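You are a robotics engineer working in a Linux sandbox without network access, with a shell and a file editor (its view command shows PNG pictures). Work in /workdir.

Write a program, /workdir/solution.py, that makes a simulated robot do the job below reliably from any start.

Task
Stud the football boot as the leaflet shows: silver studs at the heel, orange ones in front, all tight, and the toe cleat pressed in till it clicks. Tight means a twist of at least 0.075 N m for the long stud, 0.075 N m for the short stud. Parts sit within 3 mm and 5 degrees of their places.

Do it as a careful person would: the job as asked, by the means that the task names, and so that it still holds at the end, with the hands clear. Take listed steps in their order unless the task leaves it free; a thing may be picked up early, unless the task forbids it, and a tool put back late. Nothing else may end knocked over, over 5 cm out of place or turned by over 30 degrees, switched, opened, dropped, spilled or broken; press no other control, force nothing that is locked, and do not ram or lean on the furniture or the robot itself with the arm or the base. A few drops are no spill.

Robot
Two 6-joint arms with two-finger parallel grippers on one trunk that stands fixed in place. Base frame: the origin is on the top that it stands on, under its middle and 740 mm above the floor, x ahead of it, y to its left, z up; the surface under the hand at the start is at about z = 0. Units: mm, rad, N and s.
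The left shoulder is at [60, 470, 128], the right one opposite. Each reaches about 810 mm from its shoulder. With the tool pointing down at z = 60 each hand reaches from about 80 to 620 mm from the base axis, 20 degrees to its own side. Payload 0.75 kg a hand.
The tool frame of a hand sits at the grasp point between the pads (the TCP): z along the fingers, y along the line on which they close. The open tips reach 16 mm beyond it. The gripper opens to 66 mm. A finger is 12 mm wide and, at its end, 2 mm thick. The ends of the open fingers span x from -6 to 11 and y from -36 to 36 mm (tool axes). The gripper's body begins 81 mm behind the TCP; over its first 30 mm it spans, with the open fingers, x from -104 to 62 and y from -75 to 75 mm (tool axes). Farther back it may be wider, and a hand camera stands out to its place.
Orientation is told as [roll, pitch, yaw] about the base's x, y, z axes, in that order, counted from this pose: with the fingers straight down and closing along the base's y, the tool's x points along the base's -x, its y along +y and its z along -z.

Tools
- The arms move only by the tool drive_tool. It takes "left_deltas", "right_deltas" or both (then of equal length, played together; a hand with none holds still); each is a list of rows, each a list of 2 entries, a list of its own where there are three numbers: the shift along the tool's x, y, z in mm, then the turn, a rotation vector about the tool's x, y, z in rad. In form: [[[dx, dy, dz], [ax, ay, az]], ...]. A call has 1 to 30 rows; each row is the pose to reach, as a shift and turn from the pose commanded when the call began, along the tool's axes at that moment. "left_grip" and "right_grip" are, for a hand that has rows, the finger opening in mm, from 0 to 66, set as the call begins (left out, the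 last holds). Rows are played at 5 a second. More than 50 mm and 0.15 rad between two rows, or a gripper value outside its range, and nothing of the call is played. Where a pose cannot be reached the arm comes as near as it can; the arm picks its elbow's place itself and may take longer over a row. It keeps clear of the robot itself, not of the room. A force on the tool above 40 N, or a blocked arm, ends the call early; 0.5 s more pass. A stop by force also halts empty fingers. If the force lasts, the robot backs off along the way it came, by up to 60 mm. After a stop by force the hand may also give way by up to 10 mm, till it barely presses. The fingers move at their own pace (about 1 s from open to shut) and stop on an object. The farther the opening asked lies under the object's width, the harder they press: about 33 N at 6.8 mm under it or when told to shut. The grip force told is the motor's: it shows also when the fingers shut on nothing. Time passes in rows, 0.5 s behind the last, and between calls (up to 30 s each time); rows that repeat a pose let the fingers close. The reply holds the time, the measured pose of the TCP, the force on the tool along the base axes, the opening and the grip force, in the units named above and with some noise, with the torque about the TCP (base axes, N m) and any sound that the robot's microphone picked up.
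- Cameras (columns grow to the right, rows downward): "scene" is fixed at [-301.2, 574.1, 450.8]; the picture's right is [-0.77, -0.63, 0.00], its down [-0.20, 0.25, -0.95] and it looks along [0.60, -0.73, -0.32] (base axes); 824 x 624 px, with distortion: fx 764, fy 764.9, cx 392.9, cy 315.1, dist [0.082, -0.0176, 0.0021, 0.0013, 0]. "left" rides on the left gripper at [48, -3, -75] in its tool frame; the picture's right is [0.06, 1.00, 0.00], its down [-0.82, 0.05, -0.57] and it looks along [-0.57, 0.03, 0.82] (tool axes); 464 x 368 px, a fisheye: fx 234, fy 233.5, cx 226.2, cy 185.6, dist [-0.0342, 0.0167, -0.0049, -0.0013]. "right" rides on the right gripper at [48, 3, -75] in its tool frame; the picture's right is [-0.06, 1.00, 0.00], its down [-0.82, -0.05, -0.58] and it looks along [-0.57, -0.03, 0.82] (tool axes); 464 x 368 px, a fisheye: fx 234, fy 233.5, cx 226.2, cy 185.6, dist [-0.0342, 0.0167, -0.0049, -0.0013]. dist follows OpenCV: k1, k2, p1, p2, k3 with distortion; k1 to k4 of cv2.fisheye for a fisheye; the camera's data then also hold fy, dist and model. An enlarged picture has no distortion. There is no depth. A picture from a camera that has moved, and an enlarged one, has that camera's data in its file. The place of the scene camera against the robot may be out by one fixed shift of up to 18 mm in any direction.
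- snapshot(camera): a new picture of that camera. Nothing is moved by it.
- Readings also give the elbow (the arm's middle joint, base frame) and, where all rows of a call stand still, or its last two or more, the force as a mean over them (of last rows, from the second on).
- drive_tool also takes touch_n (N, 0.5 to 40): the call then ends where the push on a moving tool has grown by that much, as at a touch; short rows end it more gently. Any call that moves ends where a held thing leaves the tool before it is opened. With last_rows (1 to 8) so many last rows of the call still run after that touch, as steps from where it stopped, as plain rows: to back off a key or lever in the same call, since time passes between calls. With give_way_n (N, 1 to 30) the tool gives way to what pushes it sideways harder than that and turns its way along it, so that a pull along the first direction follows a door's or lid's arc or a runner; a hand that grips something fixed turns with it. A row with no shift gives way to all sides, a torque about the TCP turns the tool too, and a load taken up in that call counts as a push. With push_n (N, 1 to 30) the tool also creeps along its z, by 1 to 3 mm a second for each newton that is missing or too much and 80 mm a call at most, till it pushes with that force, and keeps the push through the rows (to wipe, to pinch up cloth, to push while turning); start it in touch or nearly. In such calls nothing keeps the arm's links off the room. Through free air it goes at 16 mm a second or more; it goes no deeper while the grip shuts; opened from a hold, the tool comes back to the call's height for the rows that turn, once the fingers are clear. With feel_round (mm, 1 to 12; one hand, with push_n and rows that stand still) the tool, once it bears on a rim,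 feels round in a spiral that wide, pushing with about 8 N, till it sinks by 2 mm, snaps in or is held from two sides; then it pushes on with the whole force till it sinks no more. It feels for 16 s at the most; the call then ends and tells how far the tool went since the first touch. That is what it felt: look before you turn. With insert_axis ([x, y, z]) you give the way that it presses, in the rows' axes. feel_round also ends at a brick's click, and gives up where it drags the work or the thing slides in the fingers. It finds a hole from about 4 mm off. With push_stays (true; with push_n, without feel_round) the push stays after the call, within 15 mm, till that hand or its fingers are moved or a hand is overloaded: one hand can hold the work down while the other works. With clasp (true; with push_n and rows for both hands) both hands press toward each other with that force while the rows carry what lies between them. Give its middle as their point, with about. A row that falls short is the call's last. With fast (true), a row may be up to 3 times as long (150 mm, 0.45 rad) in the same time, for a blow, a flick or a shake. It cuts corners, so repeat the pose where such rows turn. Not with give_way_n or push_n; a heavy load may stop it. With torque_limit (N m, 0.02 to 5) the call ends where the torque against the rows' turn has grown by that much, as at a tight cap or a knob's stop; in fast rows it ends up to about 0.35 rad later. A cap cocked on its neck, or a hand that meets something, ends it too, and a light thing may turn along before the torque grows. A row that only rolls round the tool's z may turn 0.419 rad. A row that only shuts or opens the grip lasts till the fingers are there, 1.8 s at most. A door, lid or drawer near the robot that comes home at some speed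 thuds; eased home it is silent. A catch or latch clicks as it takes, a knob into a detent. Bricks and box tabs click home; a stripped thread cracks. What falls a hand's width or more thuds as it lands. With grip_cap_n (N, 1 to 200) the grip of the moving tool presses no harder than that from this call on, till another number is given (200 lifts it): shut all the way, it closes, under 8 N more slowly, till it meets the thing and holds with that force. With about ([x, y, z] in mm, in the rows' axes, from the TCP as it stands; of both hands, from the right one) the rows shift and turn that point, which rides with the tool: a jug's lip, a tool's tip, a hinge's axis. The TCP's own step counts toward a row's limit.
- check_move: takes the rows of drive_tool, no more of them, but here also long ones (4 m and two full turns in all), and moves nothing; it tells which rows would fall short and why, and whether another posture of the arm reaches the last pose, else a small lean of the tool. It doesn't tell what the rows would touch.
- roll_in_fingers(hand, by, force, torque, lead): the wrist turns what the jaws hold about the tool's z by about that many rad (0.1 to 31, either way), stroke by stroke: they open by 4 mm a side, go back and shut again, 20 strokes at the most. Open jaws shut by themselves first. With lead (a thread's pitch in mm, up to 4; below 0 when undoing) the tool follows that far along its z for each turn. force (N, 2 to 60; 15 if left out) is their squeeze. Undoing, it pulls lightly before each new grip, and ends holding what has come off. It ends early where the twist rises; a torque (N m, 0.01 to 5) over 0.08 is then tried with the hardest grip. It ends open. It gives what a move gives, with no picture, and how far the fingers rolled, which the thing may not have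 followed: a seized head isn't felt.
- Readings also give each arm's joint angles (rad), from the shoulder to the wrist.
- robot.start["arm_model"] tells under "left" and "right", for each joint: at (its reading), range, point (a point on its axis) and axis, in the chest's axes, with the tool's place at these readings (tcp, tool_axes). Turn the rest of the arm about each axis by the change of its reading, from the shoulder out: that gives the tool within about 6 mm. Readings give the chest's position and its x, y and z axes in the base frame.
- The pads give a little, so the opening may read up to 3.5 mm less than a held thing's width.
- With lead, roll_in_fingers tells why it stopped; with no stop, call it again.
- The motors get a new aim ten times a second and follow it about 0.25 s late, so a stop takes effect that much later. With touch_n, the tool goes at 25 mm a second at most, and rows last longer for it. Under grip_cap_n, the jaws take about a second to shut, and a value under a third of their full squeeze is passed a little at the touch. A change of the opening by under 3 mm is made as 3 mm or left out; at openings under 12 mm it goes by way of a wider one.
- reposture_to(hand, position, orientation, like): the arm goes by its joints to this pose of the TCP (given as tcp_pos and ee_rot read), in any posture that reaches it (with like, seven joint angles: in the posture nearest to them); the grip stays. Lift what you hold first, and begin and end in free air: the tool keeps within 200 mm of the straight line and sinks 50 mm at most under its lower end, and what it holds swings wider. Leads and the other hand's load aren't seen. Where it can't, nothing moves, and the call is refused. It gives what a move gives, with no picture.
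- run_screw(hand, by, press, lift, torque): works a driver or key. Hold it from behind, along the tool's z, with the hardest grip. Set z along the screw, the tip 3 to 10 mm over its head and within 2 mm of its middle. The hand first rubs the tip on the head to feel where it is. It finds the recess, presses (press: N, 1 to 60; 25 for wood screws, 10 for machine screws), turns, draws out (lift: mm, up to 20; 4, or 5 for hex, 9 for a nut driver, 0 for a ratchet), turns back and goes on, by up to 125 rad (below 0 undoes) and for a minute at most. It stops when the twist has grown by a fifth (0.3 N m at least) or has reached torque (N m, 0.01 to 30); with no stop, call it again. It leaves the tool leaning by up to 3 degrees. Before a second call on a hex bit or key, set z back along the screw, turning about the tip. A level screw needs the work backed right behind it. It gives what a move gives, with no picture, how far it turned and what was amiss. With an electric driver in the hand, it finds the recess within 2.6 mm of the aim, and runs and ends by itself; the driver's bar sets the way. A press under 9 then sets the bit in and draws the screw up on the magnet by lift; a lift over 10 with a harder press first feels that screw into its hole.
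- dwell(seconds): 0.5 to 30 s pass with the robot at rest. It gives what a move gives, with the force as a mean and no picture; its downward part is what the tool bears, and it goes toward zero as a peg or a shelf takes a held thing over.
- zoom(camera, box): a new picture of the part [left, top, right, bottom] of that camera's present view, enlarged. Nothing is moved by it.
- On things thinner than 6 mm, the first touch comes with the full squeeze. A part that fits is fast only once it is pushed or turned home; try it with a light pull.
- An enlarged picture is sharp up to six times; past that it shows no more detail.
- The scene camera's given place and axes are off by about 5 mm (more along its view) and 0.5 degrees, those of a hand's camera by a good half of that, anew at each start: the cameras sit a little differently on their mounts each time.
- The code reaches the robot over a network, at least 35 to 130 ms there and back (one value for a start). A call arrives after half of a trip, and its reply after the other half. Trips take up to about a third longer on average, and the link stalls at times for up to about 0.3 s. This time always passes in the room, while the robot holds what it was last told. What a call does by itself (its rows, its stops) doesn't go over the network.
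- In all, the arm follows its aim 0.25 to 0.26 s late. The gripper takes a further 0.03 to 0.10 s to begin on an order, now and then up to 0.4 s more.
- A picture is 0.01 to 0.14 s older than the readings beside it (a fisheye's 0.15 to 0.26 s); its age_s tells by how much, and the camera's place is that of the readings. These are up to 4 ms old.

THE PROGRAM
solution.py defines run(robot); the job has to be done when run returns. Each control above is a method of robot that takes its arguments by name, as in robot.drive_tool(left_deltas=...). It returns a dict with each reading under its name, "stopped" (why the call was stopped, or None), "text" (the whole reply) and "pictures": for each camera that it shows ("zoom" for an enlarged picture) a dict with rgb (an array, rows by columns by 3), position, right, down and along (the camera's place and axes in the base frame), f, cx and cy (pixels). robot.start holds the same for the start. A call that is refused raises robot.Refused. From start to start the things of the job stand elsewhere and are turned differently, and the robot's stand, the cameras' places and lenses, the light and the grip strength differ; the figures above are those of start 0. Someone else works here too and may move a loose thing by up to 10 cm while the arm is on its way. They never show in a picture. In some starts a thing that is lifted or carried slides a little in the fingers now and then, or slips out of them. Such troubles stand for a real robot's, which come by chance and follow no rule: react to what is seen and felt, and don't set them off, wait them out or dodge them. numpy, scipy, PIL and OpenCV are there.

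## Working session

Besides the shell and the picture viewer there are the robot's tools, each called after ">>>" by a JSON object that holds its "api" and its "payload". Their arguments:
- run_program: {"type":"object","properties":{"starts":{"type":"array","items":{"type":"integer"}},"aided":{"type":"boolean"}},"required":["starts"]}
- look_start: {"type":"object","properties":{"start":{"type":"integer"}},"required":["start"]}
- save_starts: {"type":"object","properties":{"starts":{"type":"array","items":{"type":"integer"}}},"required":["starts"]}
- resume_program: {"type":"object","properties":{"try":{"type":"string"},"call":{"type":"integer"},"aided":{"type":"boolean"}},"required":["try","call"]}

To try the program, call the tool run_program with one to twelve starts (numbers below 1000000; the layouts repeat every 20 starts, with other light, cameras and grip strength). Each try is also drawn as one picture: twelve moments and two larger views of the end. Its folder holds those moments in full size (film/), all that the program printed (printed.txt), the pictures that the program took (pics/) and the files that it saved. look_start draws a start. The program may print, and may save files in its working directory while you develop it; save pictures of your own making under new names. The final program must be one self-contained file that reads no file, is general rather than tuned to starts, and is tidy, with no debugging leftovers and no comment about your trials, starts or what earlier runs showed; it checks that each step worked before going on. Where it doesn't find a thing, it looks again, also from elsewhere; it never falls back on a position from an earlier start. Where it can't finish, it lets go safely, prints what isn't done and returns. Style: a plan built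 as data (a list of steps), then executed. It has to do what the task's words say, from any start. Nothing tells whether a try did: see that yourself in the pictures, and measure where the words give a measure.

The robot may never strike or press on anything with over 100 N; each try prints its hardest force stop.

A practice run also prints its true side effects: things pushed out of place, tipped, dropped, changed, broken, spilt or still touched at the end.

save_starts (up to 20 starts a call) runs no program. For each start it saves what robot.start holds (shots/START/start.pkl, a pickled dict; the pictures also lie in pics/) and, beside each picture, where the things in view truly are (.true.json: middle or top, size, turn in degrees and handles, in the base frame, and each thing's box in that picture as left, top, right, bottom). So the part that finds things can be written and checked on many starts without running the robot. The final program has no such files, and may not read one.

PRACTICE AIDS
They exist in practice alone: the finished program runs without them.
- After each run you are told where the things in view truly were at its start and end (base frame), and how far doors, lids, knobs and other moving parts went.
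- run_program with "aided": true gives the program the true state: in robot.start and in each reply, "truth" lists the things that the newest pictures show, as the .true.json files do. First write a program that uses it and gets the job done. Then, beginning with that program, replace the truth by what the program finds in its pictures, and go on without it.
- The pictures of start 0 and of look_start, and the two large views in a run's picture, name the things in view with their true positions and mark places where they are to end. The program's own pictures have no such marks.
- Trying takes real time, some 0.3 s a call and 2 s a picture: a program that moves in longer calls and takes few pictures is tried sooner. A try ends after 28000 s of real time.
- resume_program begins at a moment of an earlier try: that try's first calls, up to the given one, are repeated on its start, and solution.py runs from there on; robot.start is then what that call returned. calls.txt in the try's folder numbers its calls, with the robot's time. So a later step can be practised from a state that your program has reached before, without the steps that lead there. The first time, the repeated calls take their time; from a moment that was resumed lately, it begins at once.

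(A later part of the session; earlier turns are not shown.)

```bash
cd /workdir && cat src/4_job.py
```

```text
# ----------------------------------------------------------------- the job

CLEAR = 215.0
LEANS = np.radians([0, 8, -8, 15, -15, 22, 28, -22, 33, -28, 38])
VIEWS = [(0, 0, 0.0), (0, 80, 0.5), (0, -80, -0.5), (-90, 0, 0.0), (80, 0, 0.0), (-60, 0, -1.0), (-60, 0, 1.0)]
BACKDROPS = [(200, 230, 0.0), (270, 330, 1.4), (170, 330, 0.7), (330, 250, 2.2)]
PITCH = 0.8
FLAT = np.pi / 3
ROLL_END = 2.93
TORQUE = 0.13
BEAR = 1.2


def grasp(yaw, lean):
    """The tool's pose in a part's frame, with the pads on its flats."""
    beyond = (3 - 5 * abs(np.sin(lean))) / np.cos(lean)
    return turn(0, 0, yaw) @ shift(0, 0, 4.5) @ DOWN @ turn(0, lean, 0) @ shift(-PAD_MIDDLE, 0, beyond - TIP[2])


class Job:
    def __init__(self, robot):
        self.world = World(robot)
        self.boot, self.kit = self.world.things
        self.troubles = Setback, robot.Refused

    # Getting about

    @staticmethod
    def raised(hand, pose):
        return hand.drawn_in(up(max(CLEAR - apply(pose, TIP)[2], 0), pose))

    def rise(self, hand):
        for _ in range(2):
            if apply(hand.pose, TIP)[2] < CLEAR - 10:
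                path = hand.line(hand.drawn_in(up(22, hand.pose)), 8.0)
                hand.follow(path + hand.line(self.raised(hand, hand.pose), 40.0, path[-1]))
            hand.renew_aim()

    def swing(self, hand, pose, **options):
        """Go over everything to the clear height above a pose."""
        self.rise(hand)
        end = hand.posture(self.raised(hand, pose), 0.03)
        if end is None:
            raise Setback("a place is out of reach")
        path = []
        for q in np.linspace(hand.q, end, int(np.abs(end - hand.q).max() / 0.11) + 2)[1:]:
            lifted = hand.joints_for(self.raised(hand, hand.arm.forward(q + hand.offset)), q)
            path.append(q if lifted is None else lifted)
        hand.follow(path, **options)

    def park(self, hand):
        place = shift(330, 450 * np.sign(hand.shoulder[1]), 270) @ DOWN
        if np.linalg.norm(hand.miss(place)) > 60:
            self.swing(hand, place)

    def travel(self, hand, pose, **options):
        self.park(self.world.left if hand is self.world.right else self.world.right)
        self.swing(hand, pose, **options)

    def nearest(self, place):
        return min(self.world.hands, key=lambda hand: np.linalg.norm(hand.shoulder - place))

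    # Looking

    def look(self, hand, thing):
        """Bring a thing's place up to date; the step is planned anew if it has moved."""
        world, before, picture = self.world, thing.pose, hand.picture()
        if not world.track(hand, thing, picture):
            world.loosen(thing, 6, 0.04)
            if not (world.track(hand, thing, picture) or world.find(hand, thing, picture)):
                thing.state = UNKNOWN
                raise Setback(f"the {thing.name} is not where it was")
        if np.linalg.norm(thing.pose[:3, 3] - before[:3, 3]) > 25:
            raise Setback(f"the {thing.name} has moved")

    def examine(self, hand, part, spread):
        """Measure a part in an enlarged picture; False if it isn't seen there."""
        picture = hand.picture(apply(inverse(hand.pose) @ part.pose, [0, 0, 8]))
        for widening, least in ((1, 0.6), (6, 0.7)):
            local, share = self.world.measure(hand, part, picture, spread * widening)
            if share >= least:
                part.local = local if part.holder is hand else upright(local)
                return True
        return False

    def check_hold(self, hand, part):
        """Make sure that the part is between the fingers, and measure how it sits there."""
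        axes = block_diag(part.local[:3, :3], part.local[:3, :3])
        if hand.gap < part.width - 4.5:
            raise part.lose("is not between the fingers")
        if not self.examine(hand, part, axes.T @ spread_of(1.5, 0.4, 1.5, 0.01, 0.06, 0.01) @ axes):
            raise Setback(f"the {part.name} is not seen well between the fingers")

    def off_seat(self, part, seat):
        """How far a part is beside its seat, and how far above it."""
        place = (inverse(seat.pose) @ part.pose)[:3, 3]
        return np.linalg.norm(place[:2]), place[2]

    # Choosing hands and holds

    def strain(self, hand, pose, part, thing):
        """How awkward it is to work at a pose: infinite where it can't be done."""
        spare = REACH - hand.stretch(up(12 if part.holder is hand else 25, pose))
        q = hand.posture(pose, 0.08 if part.holder is hand else 0.12) if spare > 0 else None
        clearance = -1 if q is None else self.world.clearance(pose, part)
        if clearance < (3 if part.holder is hand else 5) or hand.posture(self.raised(hand, pose), 0.06) is None:
            return np.inf
        looking_away = pose[:2, 0] @ unit(thing.focus(hand.side)[:2] - pose[:2, 3])
        return (max(25 - clearance, 0) ** 2 / 300 + max(25 - spare, 0) ** 2 / 2000 + 0.03 * abs(q[5])
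                + 0.1 * (1 + looking_away))

    def best_turn(self, hand, part, place, hold):
        """The least awkward of the turns in which a part, held like that, fits a place."""
        turns = [turn(0, 0, angle) for angle in part.shape.turns]
        costs = [self.strain(hand, place.pose @ each @ up(place.rest, hold), part, place.thing) for each in turns]
        return min(costs), turns[int(np.argmin(costs))]

    def route(self, part, seat):
        """The hand, hold and grip width with which a part is best carried to a seat, or None."""
        least, best = np.inf, None
        for lean in LEANS:
            leaning = 1.5 * max(lean, -1.6 * lean)
            for hand in self.world.hands if leaning < least else ():
                for width, yaws in part.shape.grips.items():
                    holds = [grasp(yaw, lean) for yaw in yaws]
                    costs = [self.strain(hand, part.pose @ hold, part, part.holder) for hold in holds]
                    cost, hold = leaning + min(costs) + width / 100, holds[int(np.argmin(costs))]
                    if cost < least:
                        cost += self.best_turn(hand, part, seat, hold)[0]
                    if cost < least:
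                        least, best = cost, (hand, hold, width)
        return best

    def vacant(self, seats):
        return [seat for seat in seats if all(seat is not part.seat for part in self.world.parts)]

    def stopovers(self, part):
        """Places where a part can wait for the other hand, the nearest first. In a wrong socket a stud sinks right in."""
        if part.shape is CLEAT:
            places = [Place(self.boot, shift(x, 0, SOLE) @ turn(0, 0, yaw), part.shape.depth)
                      for x in (-45, -20) for yaw in (0, np.pi / 2)]
        else:
            places = [seat if seat in part.seats else Place(self.boot, seat.local) for seat in self.vacant(self.world.sockets)]
        places = [place for place in places if part.holder in self.world.hands or self.off_seat(part, place)[0] > 30]
        return sorted(places, key=lambda place: np.linalg.norm((place.pose - part.pose)[:3, 3]))

    # Carrying

    def fetch(self, part, hand, hold, width):
        thing = part.holder
        self.travel(hand, part.pose @ hold, grip=width + 14)
        self.look(hand, thing)
        for height in (90, 24):
            if apply(hand.pose, TIP)[2] > part.pose[2, 3] + height + 15:
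                hand.move(hand.drawn_in(up(height, part.pose @ hold)), 30.0)
                self.look(hand, thing)
        if not self.examine(hand, part, spread_of(3, 3, 1.5, 0.01, 0.01, 0.05)):
            raise part.lose("is not where it was")
        hand.settle(part.pose @ hold, 1.2)
        if self.examine(hand, part, spread_of(1.5, 1.5, 1, 0.005, 0.005, 0.03)):
            hand.settle(part.pose @ hold, 0.9)
        hand.grip(max(width - 11, 0), 4)
        if abs(hand.gap - width + 1) > 2.5:
            raise Setback(f"the {part.name} is not gripped by its flats")
        part.holder, part.local, part.width = hand, inverse(hold), width
        self.rise(hand)
        self.check_hold(hand, part)

    def lodge(self, part, places):
        """Lower the held part into the first of the places that the hand reaches. Gives it, and the part's pose on it."""
        hand = part.holder
        choices = ((place, *self.best_turn(hand, part, place, inverse(part.local))) for place in places)
        place, _, turned = next((choice for choice in choices if choice[1] < np.inf), [None] * 3)
        if place is None:
            raise Setback(f"no place for the {part.name} is in reach")

        def over(height):
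            return place.pose @ turned @ up(height, inverse(part.local))
        self.travel(hand, over(0))
        self.look(hand, place.thing)
        hand.move(hand.drawn_in(over(26)))
        self.check_hold(hand, part)
        self.look(hand, place.thing)
        if not self.sink(part, place, over):
            raise Setback(f"the {part.name} has not gone into its place")
        return place, place.local @ turned @ shift(0, 0, place.rest)

    def sink(self, part, place, over):
        """Line the held part up and lower it. True once it is in, or if its place won't give it back."""
        hand, depth = part.holder, max(place.rest, part.shape.depth - 3)

        def try_height(height):
            with suppress(Stopped):
                hand.trim(over(height), free=False)
            self.look(hand, place.thing)
            self.check_hold(hand, part)
            return self.off_seat(part, place)
        for _ in range(3):
            with suppress(Stopped):
                hand.settle(over(part.shape.depth + 3), 0.6)
            self.look(hand, place.thing)
            beside, above = self.off_seat(part, place)
            if beside < 0.8 or above < depth + 0.7:
                break
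        for beyond in (0.7, 1.5, 2.5, 3.5):
            if beside > 1.8 or above > depth + 12:
                return False
            beside, above = try_height(depth - beyond)
            if beside < 1.8 and above < depth + 0.7:
                return True
        return beside < 1.8 and all(try_height(depth + lift)[1] < depth + 2.2 for lift in (4, 6, 8, 10))

    def release(self, part, thing, local):
        hand = part.holder
        hand.grip(part.width + 12)
        part.holder, part.local = thing, local
        self.rise(hand)

    def push(self, hand, force):
        """Press straight into the boot; True if a click was heard since the part came there."""
        hand.send([STILL] * 14, push_n=force, insert_axis=(-hand.pose[:3, :3].T @ self.boot.pose[:3, 2]).tolist())
        self.world.loosen(self.boot, 2, 0.01)
        return any(each.clicks for each in self.world.hands)

    # Working from above

    def overhead(self, hand, part, lean, roll):
        """The tool around a part on the boot, leaning toward the shoulder, on the flats nearest to a wrist roll."""
        centre = apply(part.pose, [0, 0, 5])
        sideways = np.cross([0, 0, 1], unit((hand.shoulder - centre) * [1, 1, 0]))
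        pose = shift(*centre) @ turn(*lean * sideways) @ shift(*-centre) @ part.pose @ shift(0, 0, 2) @ DOWN @ shift(*-TIP)
        q = hand.posture(pose, -0.2)
        if q is None or hand.stretch(up(12, pose)) > REACH + 3:
            return None
        return pose @ turn(0, 0, np.round((roll - q[5]) / FLAT) * FLAT)

    def stand_over(self, part, roll, **options):
        """Bring the nearer hand over a part and measure it. Gives the hand and a function for its working pose."""
        hand = self.nearest(part.pose[:3, 3])
        leans = np.radians(np.arange(0, 25))
        lean = next((lean for lean in leans if self.overhead(hand, part, lean, 0) is not None), None)
        if lean is None:
            raise Setback(f"the {part.name} is out of reach")

        def goal():
            poses = (self.overhead(hand, part, each, hand.q[5]) for each in lean + leans[:6])
            return next((pose for pose in poses if pose is not None), hand.pose)
        self.travel(hand, self.overhead(hand, part, lean, roll), **options)
        self.look(hand, part.holder)
        hand.move(hand.drawn_in(up(22, goal())))
        self.look(hand, part.holder)
        if not self.examine(hand, part, spread_of(2, 2, 1.5, 0.02, 0.02, 0.15)):
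            raise part.lose("does not stand in its place")
        return hand, goal

    def stroke(self, hand, stud, to, rate, grip):
        """Grip a stud, turn it, let go and roll back. Gives the angle, and whether the torque stopped it."""
        start = hand.q[5]
        hand.grip(grip)
        hand.bear_down(BEAR)
        stopped = hand.roll(to, rate, 0, PITCH * (to - start) / (2 * np.pi), torque_limit=TORQUE)
        if not stopped:
            hand.bear_down(0)
        angle, gripped = hand.q[5] - start, 13.5 < hand.gap < 17.5
        stud.local = stud.local @ shift(0, 0, -PITCH * angle / (2 * np.pi)) @ turn(0, 0, -angle)
        back = FLAT * min(5 if not stopped else 1, int((hand.q[5] + ROLL_END) / FLAT))
        hand.roll(hand.q[5] - back, grip=26)
        if not gripped or (stopped and "torque" not in stopped):
            raise Setback(stopped or f"the {stud.name} is not gripped by its flats")
        if not self.examine(hand, stud, spread_of(1.5, 1.5, 0.7, 0.01, 0.01, 0.1)):
            raise Setback(f"the {stud.name} does not stand in its seat")
        return angle, bool(stopped)

    # The steps

    def calibrate(self, hand):
        side = np.sign(hand.shoulder[1])
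        for view in [None] + [shift(x, side * y, 260) @ turn(0, 0, -side * yaw) @ DOWN for x, y, yaw in BACKDROPS]:
            if view is not None:
                self.travel(hand, view, grip=66)
            if hand.calibrate():
                hand.state = KNOWN
                return
        raise Setback(f"the {hand.name}'s fingertips are not seen well")

    def locate(self, thing):
        hand = self.world.right if self.world.held(self.world.right) else self.world.left
        for dx, dy, swerve in VIEWS:
            target = thing.focus(hand.side) + [dx, dy, 0]
            toward = target - hand.shoulder
            height = max(target[2] + 120, 260)
            self.travel(hand, shift(*target[:2], height) @ turn(0, 0, np.arctan2(toward[1], toward[0]) + swerve)
                        @ shift(-0.3 * (height - target[2])) @ DOWN)
            if self.world.find(hand, thing, hand.picture()):
                return
        raise Setback(f"the {thing.name} is not found")

    def seek(self, part):
        """Look for a part wherever it could stand."""
        for roll in (0.0, 2.0):
            for place in filter(None, [part.seat, part.hole, part.stopover]):
                part.holder, part.local = place.thing, up(place.rest, place.local)
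                with suppress(Setback):
                    self.stand_over(part, roll, grip=40)
                    part.state = STANDING if place is part.seat else LOOSE
                    return
                if place.thing.state == UNKNOWN:
                    return
        part.state = LOST

    def insert(self, part):
        if part.seat is None:
            shoulder = self.nearest(part.pose[:3, 3]).shoulder
            part.seat = max(self.vacant(part.seats), key=lambda seat: np.linalg.norm(seat.pose[:3, 3] - shoulder))
        places = [part.seat] + self.stopovers(part)
        if part.holder not in self.world.hands:
            way = next(filter(None, (self.route(part, place) for place in places)), None)
            if way is None:
                raise Setback(f"no way is found to carry the {part.name}")
            self.fetch(part, *way)
        hand = part.holder
        for each in self.world.hands:
            each.clicks = 0
        place, local = self.lodge(part, places + [part.hole])
        if place is part.seat:
            part.state = FAST if part.shape is CLEAT and self.push(hand, 26) else STANDING
        elif place is not part.hole:
            part.stopover = place
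        self.release(part, place.thing, local @ shift(0, 0, -place.rest * (part.state == FAST)))

    def screw(self, stud):
        hand, goal = self.stand_over(stud, ROLL_END - 5 * FLAT, grip=28)
        to_go = self.off_seat(stud, stud.seat)[1] / PITCH * 2 * np.pi
        firm = False
        for _ in range(16):
            hand.settle(goal(), 2.0 if firm else 0.9)
            if firm:
                angle, stopped = self.stroke(hand, stud, min(hand.q[5] + 0.6, ROLL_END), 0.03, 5)
            else:
                angle, stopped = self.stroke(hand, stud, ROLL_END, 0.41 if to_go > 11 else 0.21, 10)
            if firm and stopped:
                break
            to_go, firm = to_go - angle, stopped
        else:
            raise Setback(f"the {stud.name} does not get tight")
        self.world.loosen(self.boot, 1.5, 0.01)
        self.rise(hand)
        stud.local, stud.state = stud.seat.local @ turn(0, 0, heading(stud.local)), FAST

    def press(self, cleat):
        hand, goal = self.stand_over(cleat, 0.0, grip=0)
        hand.settle(up(16, goal() @ shift(-PAD_MIDDLE)), 0.9)
        clicked = self.push(hand, 30)
        self.rise(hand)
        if not clicked:
            raise Setback(f"the {cleat.name} does not click")
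        cleat.state = FAST

    def inspect(self, part):
        hand, _ = self.stand_over(part, 0.0, grip=40)
        beside, above = self.off_seat(part, part.seat)
        if max(beside, above) > 2.6:
            part.state = STANDING
            raise Setback(f"the {part.name} is not home")
        part.state = CHECKED

    def recover(self):
        """Let go of whatever isn't being carried, and get clear."""
        for hand in self.world.hands:
            with suppress(*self.troubles):
                if not self.world.held(hand) and hand.gap > 3 and hand.reply[hand.side + "_gripper_force"] > 3:
                    hand.grip(min(hand.gap + 12, 66))
                self.rise(hand)
        for thing in self.world.things:
            self.world.loosen(thing, 3, 0.02)

    def finish(self):
        """Set down what is still held, and take both hands out of the way."""
        for hand in self.world.hands:
            if part := self.world.held(hand):
                with suppress(*self.troubles):
                    place, local = self.lodge(part, [part.hole] + self.stopovers(part))
                    self.release(part, place.thing, local)
            with suppress(*self.troubles):
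                self.park(hand)
                if self.world.held(hand):
                    with suppress(Stopped):
                        hand.move(up(20 - apply(hand.pose, TIP)[2], hand.pose), touch_n=15)
                    self.release(part, self.kit, inverse(self.kit.pose) @ part.pose)


# ----------------------------------------------------------------- the plan

class Step(NamedTuple):
    verb: str
    subject: object
    due_when: str


def make_plan(world):
    *studs, cleat = world.parts
    plan = [Step("calibrate", hand, UNKNOWN) for hand in world.hands]
    plan += [Step("locate", thing, UNKNOWN) for thing in world.things]
    plan += [Step("seek", part, UNKNOWN) for part in world.parts]
    for stud in studs:
        plan += [Step("insert", stud, LOOSE), Step("screw", stud, STANDING)]
    plan += [Step("insert", cleat, LOOSE), Step("press", cleat, STANDING)]
    return plan + [Step("inspect", part, FAST) for part in world.parts]


def run(robot):
    job = Job(robot)
    plan = make_plan(job.world)
    attempts = dict.fromkeys(plan, 0)
    while step := next((step for step in plan if step.subject.state == step.due_when), None):
        attempts[step] += 1
        if attempts[step] > 9:
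            break
        try:
            getattr(job, step.verb)(step.subject)
        except job.troubles as reason:
            print(f"{step.verb} {step.subject.name}: {reason}")
            job.recover()
    job.finish()
    for part in job.world.parts:
        if part.state != CHECKED:
            print(f"Not done: one {part.name} is {part.state}.")
```

```bash
cd /workdir && ls dev runs | head -80; cat dev/mk.sh dev/h2.py dev/ed.py; cat dev/c4.py; cat dev/c6.py dev/c8.py
```

```text
dev:
a1.py
a10.py
a11.py
a12.py
a13.py
a14.py
a2.py
a3.py
a4.py
a5.py
a6.py
a7.py
a8.py
a9.py
b1.py
b2.py
b3.py
b4.py
base.py
c1.py
c2.py
c3.py
c4.py
c5.py
c6.py
c7.py
c8.py
cam.py
cl.py
core.py
core2.py
d1.py
d2.py
d3.py
d4.py
d5.py
d6.py
det.py
e1.py
e2.py
e3.py
e4.py
e5.py
e6.py
e7.py
e8.py
e9.py
ed.py
h2.py
harness.py
kin.py
layouts.json
lg.sh
mk.sh
mont.py
o1.py
plot.py
replay.py
rp.py
t1.py
t2.py
zm.py
zs.py

runs:
002_start1
004_start9
005_start9
006_start1
006_start3
007_start7
008_start16
008_start3
008_start4
009_start0
010_start0
010_start1
010_start2
010_start3
#!/bin/bash
cd /workdir && cat src/*.py dev/h2.py $@ > solution.py && python -c "import solution"


# ================= dev harness
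import pickle, traceback, time as _time
np.set_printoptions(precision=2, suppress=True, linewidth=220)
class Rec:
    def __init__(s, robot):
        s.robot = robot; s.start = robot.start; s.Refused = robot.Refused; s.log = [("start", {}, robot.start)]; s.extra = []
    def __getattr__(s, name):
        f = getattr(s.robot, name)
        def g(**kw):
            try: r = f(**kw)
            except s.Refused as e:
                s.log.append((name, kw, {"refused": str(e)})); P("REFUSED", name, e); raise
            s.log.append((name, kw, r))
            w = words(r)
            if name == "drive_tool" and (r.get("stopped") or w): P("   drive:", w.replace("; the commanded pose is now the measured one", "")[:200])
            return r
        return g
    def save(s):
        def slim(r):
            r = dict(r)
            if "pictures" in r: r["pictures"] = {k: {**v, "rgb": cv2.imencode(".png", np.asarray(v["rgb"]))[1] if False else None} for k, v in r["pictures"].items()}
            return r
        pickle.dump(([s.log[0]] + [(n, k, slim(r)) for n, k, r in s.log[1:]], s.extra), open("log.pkl", "wb"))
def words(r):
    keep = [l for l in r.get("text", "").split("\n") if l.strip() and not l.startswith(("left_", "right_", "chest", "time_s", "left joints", "right joints", "truth", "stops so far"))]
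    return " | ".join(keep)
REC = None; LOG = []
def P(*a):
    t = next((r["time_s"] for _, _, r in REC.log[::-1] if "time_s" in r), 0) if REC else 0
    line = "%4d %6.1f " % (len(REC.log) - 1 if REC else 0, t) + " ".join(("%.2f" % x) if isinstance(x, float) else str(x) for x in a)
    LOG.append(line)
def truth(name):
    for _, _, r in REC.log[::-1]:
        if r.get("truth"): return [t for t in r["truth"] if name in t["name"]]
    return []
def wrapm(cls, name, after=None, before=None):
    f = getattr(cls, name)
    def g(s, *a, **k):
        if before: before(s, *a, **k)
        r = f(s, *a, **k)
        if after: after(s, r, *a, **k)
        return r
    setattr(cls, name, g)
_fit = Picture.match
def _match(s, model, T, spread, bloom=0.7):
    r = _fit(s, model, T, spread, bloom); s.last = (T, r); return r
Picture.match = _match
def _xyz(T): return np.r_[T[:3, 3], np.degrees(heading(T)), np.degrees(np.arccos(min(1, abs(T[2, 2]))))]
wrapm(World, "track", lambda s, r, hand, thing, pic, *a, **k: P("   track", hand.side[0], thing.name, r, "share", float(pic.last[1].share()), "n", len(pic.last[1].met), "step", pic.last[1].step[:3], "pose", _xyz(thing.pose)))
wrapm(World, "find", lambda s, r, hand, thing, pic, *a, **k: P("   find", hand.side[0], thing.name, r, "pose", _xyz(thing.pose)))
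def _meas(s, r, hand, part, pic, *a, **k):
    tr = [t for t in truth("") if ("stud" in t["name"] or "cleat" in t["name"]) and t["size"][0] < 50 and np.linalg.norm(np.array(t["centre"]) - part.pose[:3, 3]) < 25]
    P("   measure", part.name, "share", float(r[1]), "step", pic.last[1].step * [1, 1, 1, 57.3, 57.3, 57.3], "local", _xyz(r[0]), "in tool", (inverse(hand.pose) @ part.holder.pose @ r[0])[:3, 3], [(t["centre"], t["yaw"], t["tilt"]) for t in tr])
wrapm(World, "measure", _meas)
def _st(h): return ("q7", float(h.q[5]), "F", h.reply[h.side + "_wrist_force"], "T", h.reply[h.side + "_wrist_torque"], "gap", h.gap, h.reply[h.side + "_gripper_force"])
wrapm(Hand, "settle", lambda s, r, goal, *a, **k: P("   settle", s.side[0], s.miss(goal)))
wrapm(Hand, "grip", lambda s, r, *a, **k: P("   grip", a, *_st(s)))
wrapm(Hand, "roll", lambda s, r, *a, **k: P("   roll", np.array(a), *_st(s), "tip", apply(s.pose, TIP)))
wrapm(Hand, "calibrate", lambda s, r: P("   calibrate", s.side, r, s.mount[:3, 3]))
wrapm(Job, "route", lambda s, r, part, *a, **k: P("   route", part.name, r and (r[0].side, _xyz(r[1]), r[2])))
for _n in ("insert", "screw", "fetch", "lodge", "press", "inspect", "locate", "recover", "seek"):
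    if hasattr(Job, _n): wrapm(Job, _n, before=lambda s, *a, _n=_n, **k: P(_n.upper(), *[getattr(x, "name", getattr(x, "side", "")) for x in a]))
wrapm(Job, "off_seat", lambda s, r, *a: P("   off_seat", np.array(r)))
wrapm(Job, "push", lambda s, r, h, *a: P("   push", r, *_st(h)))
wrapm(Hand, "trim", lambda s, r, goal, **k: P("   trim", s.side[0], s.miss(goal), "sag", s.sag * 1e3, "fr", s.friction))
wrapm(Hand, "renew_aim", lambda s, r: P("   renew", s.side[0], step_of(inverse(s.aim) @ s.arm.forward(s.q)) * [1,1,1,1e3,1e3,1e3]) if REC.log[-1][0] == "reposture_to" else None)
_si = Setback.__init__
def _sinit(s, *a): _si(s, *a); P("!! SETBACK", *a)
Setback.__init__ = _sinit
_main = globals().get("run")
def run(robot):
    global REC
    REC = Rec(robot); t0 = _time.time()
    try: globals().get("main", _main)(REC)
    except Exception: P(traceback.format_exc()); print(traceback.format_exc()[-600:])
    P("END real", _time.time() - t0)
    open("log.txt", "w").write("\n".join(LOG) + "\n")
    print(LOG[-1])
    REC.save()
T='/workdir/src/2_things.py'; H='/workdir/src/3_hands.py'; J='/workdir/src/4_job.py'; C='/workdir/src/1_core.py'
def sub(path, old, new):
    s=open(path).read(); assert s.count(old)==1,(path,old[:50],s.count(old)); open(path,'w').write(s.replace(old,new))
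def between(path, a, b, new):
    s=open(path).read(); assert s.count(a)==1,(a,s.count(a)); i=s.index(a); j=s.index(b,i) if b else len(s); open(path,'w').write(s[:i]+new+s[j:])
import sys; sys.path.insert(0,'/workdir/dev')
from c3 import *
from scipy.optimize import least_squares
from scipy.sparse import lil_matrix
np.set_printoptions(precision=2,suppress=True,linewidth=200)
name=sys.argv[1]; rng=np.random.default_rng(0)
Z=[z for z in Z if z['name']==name and z['d']<125 and z['share']>0.7]
kit=sorted([z for z in Z if z['holder']=='kit board'],key=lambda z:z['el']); boot=[z for z in Z if z['holder']=='boot']
pick=[min(kit,key=lambda z:abs(z['el']-w)+rng.random()) for w in np.linspace(kit[0]['el'],kit[-1]['el'],14)]+list(rng.choice(boot,8))
views=[(Picture({**z['data'],'rgb':cv2.imread(z['file'])[...,::-1]}),z['T'],z) for z in pick]
if name=='orange stud':
    P=np.array([9,7.9,7.4,6.0,3.8,12.6]); 
    def model(P): return [np.vstack([hexagon(0),hexagon(P[0])]),np.vstack([circle(P[1],P[0]),circle(P[2],10),circle(P[3],11),circle(P[4],12),[[0,0,P[5]]]])],[np.vstack([hexagon(P[0]),hexagon(P[0])[:1]])]
    col=(-0.7,1,0)
else:
    P=np.array([9,7.9,6.4,16,17]); 
    def model(P): return [np.vstack([hexagon(0),hexagon(P[0])]),np.vstack([circle(P[1],P[0]),circle(P[2],P[3]),[[0,0,P[4]]]])],[np.vstack([c,c[:1]]) for c in (hexagon(P[0]),circle(P[2],P[3]),circle(P[1],P[0]))]
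    col=(0,0,0)
n=len(P); P0=P.copy(); D=np.zeros((len(views),6))
def shape(P):
    s,c=model(P); return Shape([Solid(x) for x in s],THREAD,HEX_GRIPS,ANY_TURN,col,[x[:-1] for x in c])
def segd(f,L):
    a,b=L[:-1],L[1:]; d=b-a; t=np.clip(((f[:,None]-a)*d).sum(2)/(d*d).sum(1),0,1); r=f[:,None]-a-t[...,None]*d
    k=(r*r).sum(2).argmin(1); i=np.arange(len(f)); return np.linalg.norm(r[i,k],axis=1)*np.sign(d[k,0]*r[i,k,1]-d[k,1]*r[i,k,0])
for reach in (9,5,3,3):
    data=[]; S=shape(P)
    for (pic,T,z),d in zip(views,D):
        Tn=T@pose_of(d); E=S.edges(eye_of(Tn),0.8)
        E=E.moved(Tn).unhidden([s.moved(inverse(z['mount'])) for s in finger_solids(z['gap'])],np.zeros(3),0.5).moved(inverse(Tn))
        f,_,s=pic.trace(E,Tn,reach); ok=s>3; uv=pic.pixels(apply(Tn,E.points))
        which=np.where(E.tags==0,-1,np.argmin([np.abs(segd(uv,pic.pixels(apply(Tn,c)))) for c in model(P)[1]],0))
        data.append((f[ok],which[ok]))
    def one(P,e,pic,T,f,w):
        s,c=model(P); Tn=T@pose_of(e); out=np.zeros(len(f))
        hs=[ConvexHull(pic.pixels(apply(Tn,x))).equations for x in s]
        out[w<0]=np.min([(f[w<0]@h[:,:2].T+h[:,2]).max(1) for h in hs],0)
        for k,cc in enumerate(c):
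            if (w==k).any(): out[w==k]=segd(f[w==k],pic.pixels(apply(Tn,cc)))
        return np.r_[out,e/[1,1,.7,.01,.01,.05]*reach/4]
    def res(x): return np.concatenate([one(x[:n],e,pic,T,*dd) for (pic,T,z),e,dd in zip(views,x[n:].reshape(-1,6),data)]+[(x[:n]-P0)*.3])
    sp=lil_matrix((sum(len(f)+6 for f,_ in data)+n,n+D.size)); sp[:,:n]=1; a=0
    for k,(f,_) in enumerate(data): sp[a:a+len(f)+6,n+6*k:n+6*k+6]=1; a+=len(f)+6
    s=least_squares(res,np.r_[P,D.ravel()],loss='soft_l1',f_scale=reach/4,max_nfev=15,x_scale='jac',jac_sparsity=sp,diff_step=None); P=s.x[:n]; D=s.x[n:].reshape(-1,6)
    print(P,np.median(np.abs(s.fun)))
print(np.array([z['el'] for _,_,z in views]).round()); print(np.array([(z['res']@pose_of(d))[2,3] for (_,_,z),d in zip(views,D)]))
ims=[]; S=shape(P)
for (pic,T,z),d in list(zip(views,D))[::2][:8]:
    E=S.edges(eye_of(T@pose_of(d)),0.8); ims.append(overlay(ns,pic,T,Fit(d,None,E,np.ones(len(E),bool)),1)[80:400,70:390])
sheet(ims,4)
import sys,pickle,glob; sys.path.insert(0,'/workdir/dev')
import numpy as np,cv2
from replay import overlay,sheet
ns={}; exec(''.join(open(f).read() for f in sorted(glob.glob('/workdir/src/*.py'))),ns); globals().update(ns)
np.set_printoptions(precision=2,suppress=True,linewidth=200)
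ZO=[];TR=[]
for f in sorted(glob.glob('/tmp/dump_*.pkl')):
    a,b=pickle.load(open(f,'rb')); ZO+=a; TR+=b
def pic_of(z): return Picture({**z['data'],'rgb':cv2.imread(z['file'])[...,::-1]})
if __name__=='__main__':
    good=[t for t in TR if t['ok'] and t['n']>170 and t['share']>.85]; print(len(TR),len(good))
    rng=np.random.default_rng(0); good=[good[i] for i in rng.choice(len(good),220,replace=False)]
    xs,ys=np.meshgrid(np.arange(-150,150,.25),np.arange(-70,66,.25)); G=np.stack([xs,ys,np.full(xs.shape,SOLE)],-1)
    acc=np.zeros(xs.shape+(3,)); w=np.zeros(xs.shape)
    for t in good:
        p=pic_of(t); C=apply(t['T'],G); uv=p.pixels(C); m=p.inside(uv)
        Cs=C[::6,::6].reshape(-1,3); hid=np.any([s.moved(inverse(t['mount'])).hides(Cs,np.zeros(3),2) for s in finger_solids(t['gap'])],0).reshape(C[::6,::6].shape[:2])
        m&=cv2.resize(hid.astype(np.uint8),xs.shape[::-1])==0
        k=m*(100/np.linalg.norm(C,axis=-1))**6; im=p.sample(uv); acc+=im*k[...,None]; w+=k
    im=(acc/w[...,None].clip(1e-9)).astype(np.uint8); np.save('/tmp/sole.npy',im)
    cv2.imwrite('/workdir/pics/m.png',im[::-1,:,::-1])
from c6 import *
Z=[z for z in ZO if z['name']=='toe cleat']
for z in Z:
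    z['T']=z['cam']@z['holder_pose']@z['res']; e=eye_of(z['T']); z['d']=np.linalg.norm(e); z['el']=np.degrees(np.arccos(e[2]/z['d'])); z['az']=np.degrees(np.arctan2(e[1],e[0]))
if __name__=='__main__':
    seen=set(); ims=[]
    for z in Z:
        key=(z['holder'][:3].replace('lef','rig'),round(z['el']/14),round(abs((z['az']+90)%180-90)/40))
        if key in seen or z['share']<.7: continue
        seen.add(key); im=cv2.imread(z['file'])[...,::-1]; im=np.clip(255*(im/255.)**.7,0,255).astype(np.uint8)[50:420,50:420].copy()
        cv2.putText(im,'%s:%d el%.0f az%.0f'%(z['run'][-3:],z['i'],z['el'],z['az']),(5,18),0,.55,(255,255,0),2); ims.append(im)
    print(len(Z),len(ims)); sheet(ims[:15],5)
```

```bash
cd /workdir && cat dev/c5.py dev/rp.py dev/lg.sh dev/cl.py; ls /tmp/dump_* ; ls runs/022*
```

```text
"""dump zoom measures and boot tracks of runs"""
import sys; sys.path.insert(0,'/workdir/dev')
from rp import *
import io,contextlib
for run in sys.argv[1:]:
    out=[]; tr=[]
    def hook(ns,F):
        W=ns['World']; m0=W.measure; t0=W.track
        def measure(s,hand,part,pic,spread):
            r=m0(s,hand,part,pic,spread)
            out.append(dict(run=run,i=F.i,name=part.name,holder=getattr(part.holder,'name',''),state=part.state,file=F.files[F.i],data={k:v for k,v in F.log[F.i][2]['pictures']['zoom'].items()},
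               cam=ns['inverse'](hand.pose@hand.mount),holder_pose=part.holder.pose,local=part.local.copy(),mount=hand.mount,gap=hand.gap,spread=spread,share=r[1],res=r[0]))
            return r
        def track(s,hand,thing,pic,*a):
            s0=s.spread.copy(); b0=hand.bias.copy(); l0=hand.last_seen; s.age(hand); T0,S0,_=s.predict(hand,thing); s.spread=s0; hand.bias=b0; hand.last_seen=l0
            r=t0(s,hand,thing,pic,*a)
            if thing.name=='boot':
                T,S,_=s.predict(hand,thing)
                tr.append(dict(run=run,i=F.i,ok=r,file=F.files[F.i],data=F.log[F.i][2]['pictures'][hand.side],T=T,S=S,T0=T0,S0=S0,mount=hand.mount,gap=hand.gap,n=int(pic.last[1].met.sum()),share=pic.last[1].share(),side=hand.side,
                    parts=[(p.name,getattr(p.holder,'name',''),p.local.copy(),p.state) for p in s.parts]))
            return r
        W.measure=measure; W.track=track
    with contextlib.redirect_stdout(io.StringIO()):
        try: replay(run,hook=hook)
        except Exception as e: print(e,file=sys.stderr)
    pickle.dump((out,tr),open('/tmp/dump_%s.pkl'%run,'wb')); print(run,len(out),len(tr))
import pickle, sys, glob, numpy as np, cv2
sys.path.insert(0,'/workdir/dev')
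from replay import overlay, sheet
class Done(BaseException): pass
class Fake:
    class Refused(Exception): pass
    def __init__(s, run):
        s.run=run; s.log,_=pickle.load(open(f'/workdir/runs/{run}/log.pkl','rb')); s.start=s.log[0][2]; s.i=0
        fs=sorted((f for f in glob.glob(f'/workdir/runs/{run}/pics/*.png')),key=lambda f:int(f.split('/')[-1].split('_')[0]))
        idx=[i for i,(n,k,r) in enumerate(s.log) if i and r.get('pictures')]
        s.files=dict(zip(idx,fs[len(fs)-len(idx):]))
    def reply(s,i):
        r=dict(s.log[i][2])
        if 'refused' in r: raise s.Refused(r['refused'])
        if r.get('pictures') and i:
            r['pictures']={k:{**v,'rgb':cv2.imread(s.files[i])[...,::-1]} for k,v in r['pictures'].items()}
        return r
    def __getattr__(s, name):
        def g(**kw):
            s.i+=1
            if s.i>=len(s.log): raise Done('end')
            n,k,r=s.log[s.i]
            if n!=name: raise Done(f'diverged at {s.i}: {n} vs {name}')
            return s.reply(s.i)
        return g
def load(path):
    ns={}; exec(compile(open(path).read(),path,'exec'),ns); return ns
def replay(run, path=None, show=(), hook=None, scale=1.0, cols=4):
    """replays a run with its own (or another) program; draws the fits of the calls in show"""
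    ns=load(path or f'/workdir/runs/{run}/solution.py'); F=Fake(run); ims={}
    P=ns['Picture']; i0=P.__init__; m0=P.match; f0=P.fit
    def init(self,d):
        i0(self,d); self.i=F.i
        if F.i in show: ims[F.i]=overlay(ns,self,None,None,scale,str(F.i))
    def fit(self,model,T,*a,**k):
        r=f0(self,model,T,*a,**k)
        if self.i in show: ims[self.i]=overlay(ns,self,T,r,scale,'%d %.2f'%(self.i,r.share()))
        return r
    def match(self,model,T,*a,**k):
        r=m0(self,model,T,*a,**k)
        if self.i in show: ims[self.i]=overlay(ns,self,T,r,scale,'%d %.2f'%(self.i,r.share()))
        return r
    P.__init__=init; P.match=match; P.fit=fit
    ns['REC']=ns['Rec'](F)
    if hook: hook(ns,F)
    if show:
        g0=ns['Rec'].__getattr__
        def ga(s,name):
            if F.i>=max(show): raise Done('shown')
            return g0(s,name)
        ns['Rec'].__getattr__=ga
    try: ns.get('main',ns['_main'])(ns['REC'])
    except Done as e: print(e)
    finally:
        if ims: sheet([ims[k] for k in sorted(ims)],cols)
    return ns
if __name__=='__main__':
    run=sys.argv[1]; show=[int(x) for x in sys.argv[2].split(',')]
    ns=replay(run, sys.argv[3] if len(sys.argv)>3 and sys.argv[3]!='-' else None, show, scale=float(sys.argv[4]) if len(sys.argv)>4 else 1.0)
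#!/bin/bash
# lg.sh RUN FROM TO [width]
awk -v a=$2 -v b=$3 '$1>=a && $1<=b' /workdir/runs/$1/log.txt | grep -v "drive: stops so far: [0-9]*, the hardest at [0-9]* N$" | sed 's/  */ /g; s/\[ /[/g; s/ \]/]/g' | cut -c1-${4:-200}
import pickle,numpy as np,sys
np.set_printoptions(precision=3,suppress=True,linewidth=220)
log,_=pickle.load(open(f'runs/{sys.argv[1]}/log.pkl','rb'))
for i in range(int(sys.argv[2]),int(sys.argv[3])+1):
    n,k,r=log[i]
    s=k.get('hand') or ('left' if 'left_deltas' in k else 'right')
    if n in('snapshot','zoom'): continue
    rows=np.array(k.get(s+'_deltas',[[0]*6])).reshape(-1,6)
    print(i,n[:5],s[0],len(rows),'first',rows[0,:3].round(1),'last',rows[-1].round(2),{a:b for a,b in k.items() if 'deltas' not in a and a not in('like','hand')})
    if 'refused' in r: print('   ',r); continue
    print('     ',r[s+'_tcp_pos'],r[s+'_ee_rot'],'F',r[s+'_wrist_force'],'gap',r[s+'_finger_gap'],'q',r[s+'_joint angles'],(r.get('stopped') or '')[:50],r.get('heard',''))
/tmp/dump_021_start102.pkl
/tmp/dump_021_start105.pkl
/tmp/dump_022_start100.pkl
/tmp/dump_022_start103.pkl
/tmp/dump_022_start107.pkl
/tmp/dump_022_start111.pkl
/tmp/dump_022_start112.pkl
/tmp/dump_022_start113.pkl
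/tmp/dump_022_start114.pkl
/tmp/dump_022_start116.pkl
/tmp/dump_022_start117.pkl
/tmp/dump_022_start118.pkl
/tmp/dump_022_start119.pkl
/tmp/dump_022_start125.pkl
runs/022_start100:
calls.txt
film
film.png
log.pkl
log.txt
pics
printed.txt
solution.py

runs/022_start103:
calls.txt
film
film.png
log.pkl
log.txt
pics
printed.txt
solution.py

runs/022_start107:
calls.txt
film
film.png
log.pkl
log.txt
pics
printed.txt
solution.py

runs/022_start111:
calls.txt
film
film.png
log.pkl
log.txt
pics
printed.txt
solution.py

runs/022_start112:
calls.txt
film
film.png
log.pkl
log.txt
pics
printed.txt
solution.py

runs/022_start113:
calls.txt
film
film.png
log.pkl
log.txt
pics
printed.txt
solution.py

runs/022_start114:
calls.txt
film
film.png
log.pkl
log.txt
pics
printed.txt
solution.py

runs/022_start116:
calls.txt
film
film.png
log.pkl
log.txt
pics
printed.txt
solution.py

runs/022_start117:
calls.txt
film
film.png
log.pkl
log.txt
pics
printed.txt
solution.py

runs/022_start118:
calls.txt
film
film.png
log.pkl
log.txt
pics
printed.txt
solution.py

runs/022_start119:
calls.txt
film
film.png
log.pkl
log.txt
pics
printed.txt
solution.py

runs/022_start125:
calls.txt
film
film.png
log.pkl
log.txt
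pics
printed.txt
solution.py
```

```bash
cd /workdir && cat dev/replay.py | head -40; python dev/c8.py
```

```text
import pickle, sys, numpy as np, cv2
class Fake:
    class Refused(Exception): pass
    def __init__(s, run):
        s.log, s.extra0 = pickle.load(open(f'/workdir/runs/{run}/log.pkl','rb')); s.start=s.log[0][2]; s.i=0; s.extra=[]
    def __getattr__(s, name):
        def g(**kw):
            s.i+=1
            if s.i>=len(s.log): raise StopIteration
            n,k,r=s.log[s.i]
            if n!=name: raise StopIteration(f'diverged at {s.i}: {n} vs {name}')
            return r
        return g
def overlay(ns, pic, T, fit, scale=2, label=''):
    im=cv2.resize(pic.rgb.astype(np.uint8),None,fx=scale,fy=scale,interpolation=cv2.INTER_CUBIC)
    if fit is not None and len(fit.edges):
        uv=(pic.pixels(ns['apply'](T@ns['pose_of'](fit.step),fit.edges.points))+.5)*scale-.5
        for p,m in zip(uv,fit.met): cv2.circle(im,(int(p[0]*8),int(p[1]*8)),8,(0,255,0) if m else (255,0,0),-1,cv2.LINE_AA,3)
    cv2.putText(im,label,(5,18),0,.6,(255,255,0),2)
    return im
def sheet(ims,cols,out='/workdir/pics/m.png'):
    h=max(i.shape[0] for i in ims); w=max(i.shape[1] for i in ims)
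    W=np.zeros((h*((len(ims)+cols-1)//cols),w*cols,3),np.uint8)
    for k,i in enumerate(ims): W[(k//cols)*h:(k//cols)*h+i.shape[0],(k%cols)*w:(k%cols)*w+i.shape[1]]=i
    cv2.imwrite(out,W[...,::-1])
def load(*files):
    ns={}
    exec(compile(''.join(open('/workdir/'+f).read() for f in files),'all','exec'),ns)
    fits={}
    f0=ns['Picture'].fit
    def fit(self,model,T,*a,**k):
        r=f0(self,model,T,*a,**k); self.last=(T,r); return r
    ns['Picture'].fit=fit
    i0=ns['Picture'].__init__; pics=[]
    def init(self,d): i0(self,d); self.last=(None,None); pics.append(self)
    ns['Picture'].__init__=init
    return ns,pics
231 15
```

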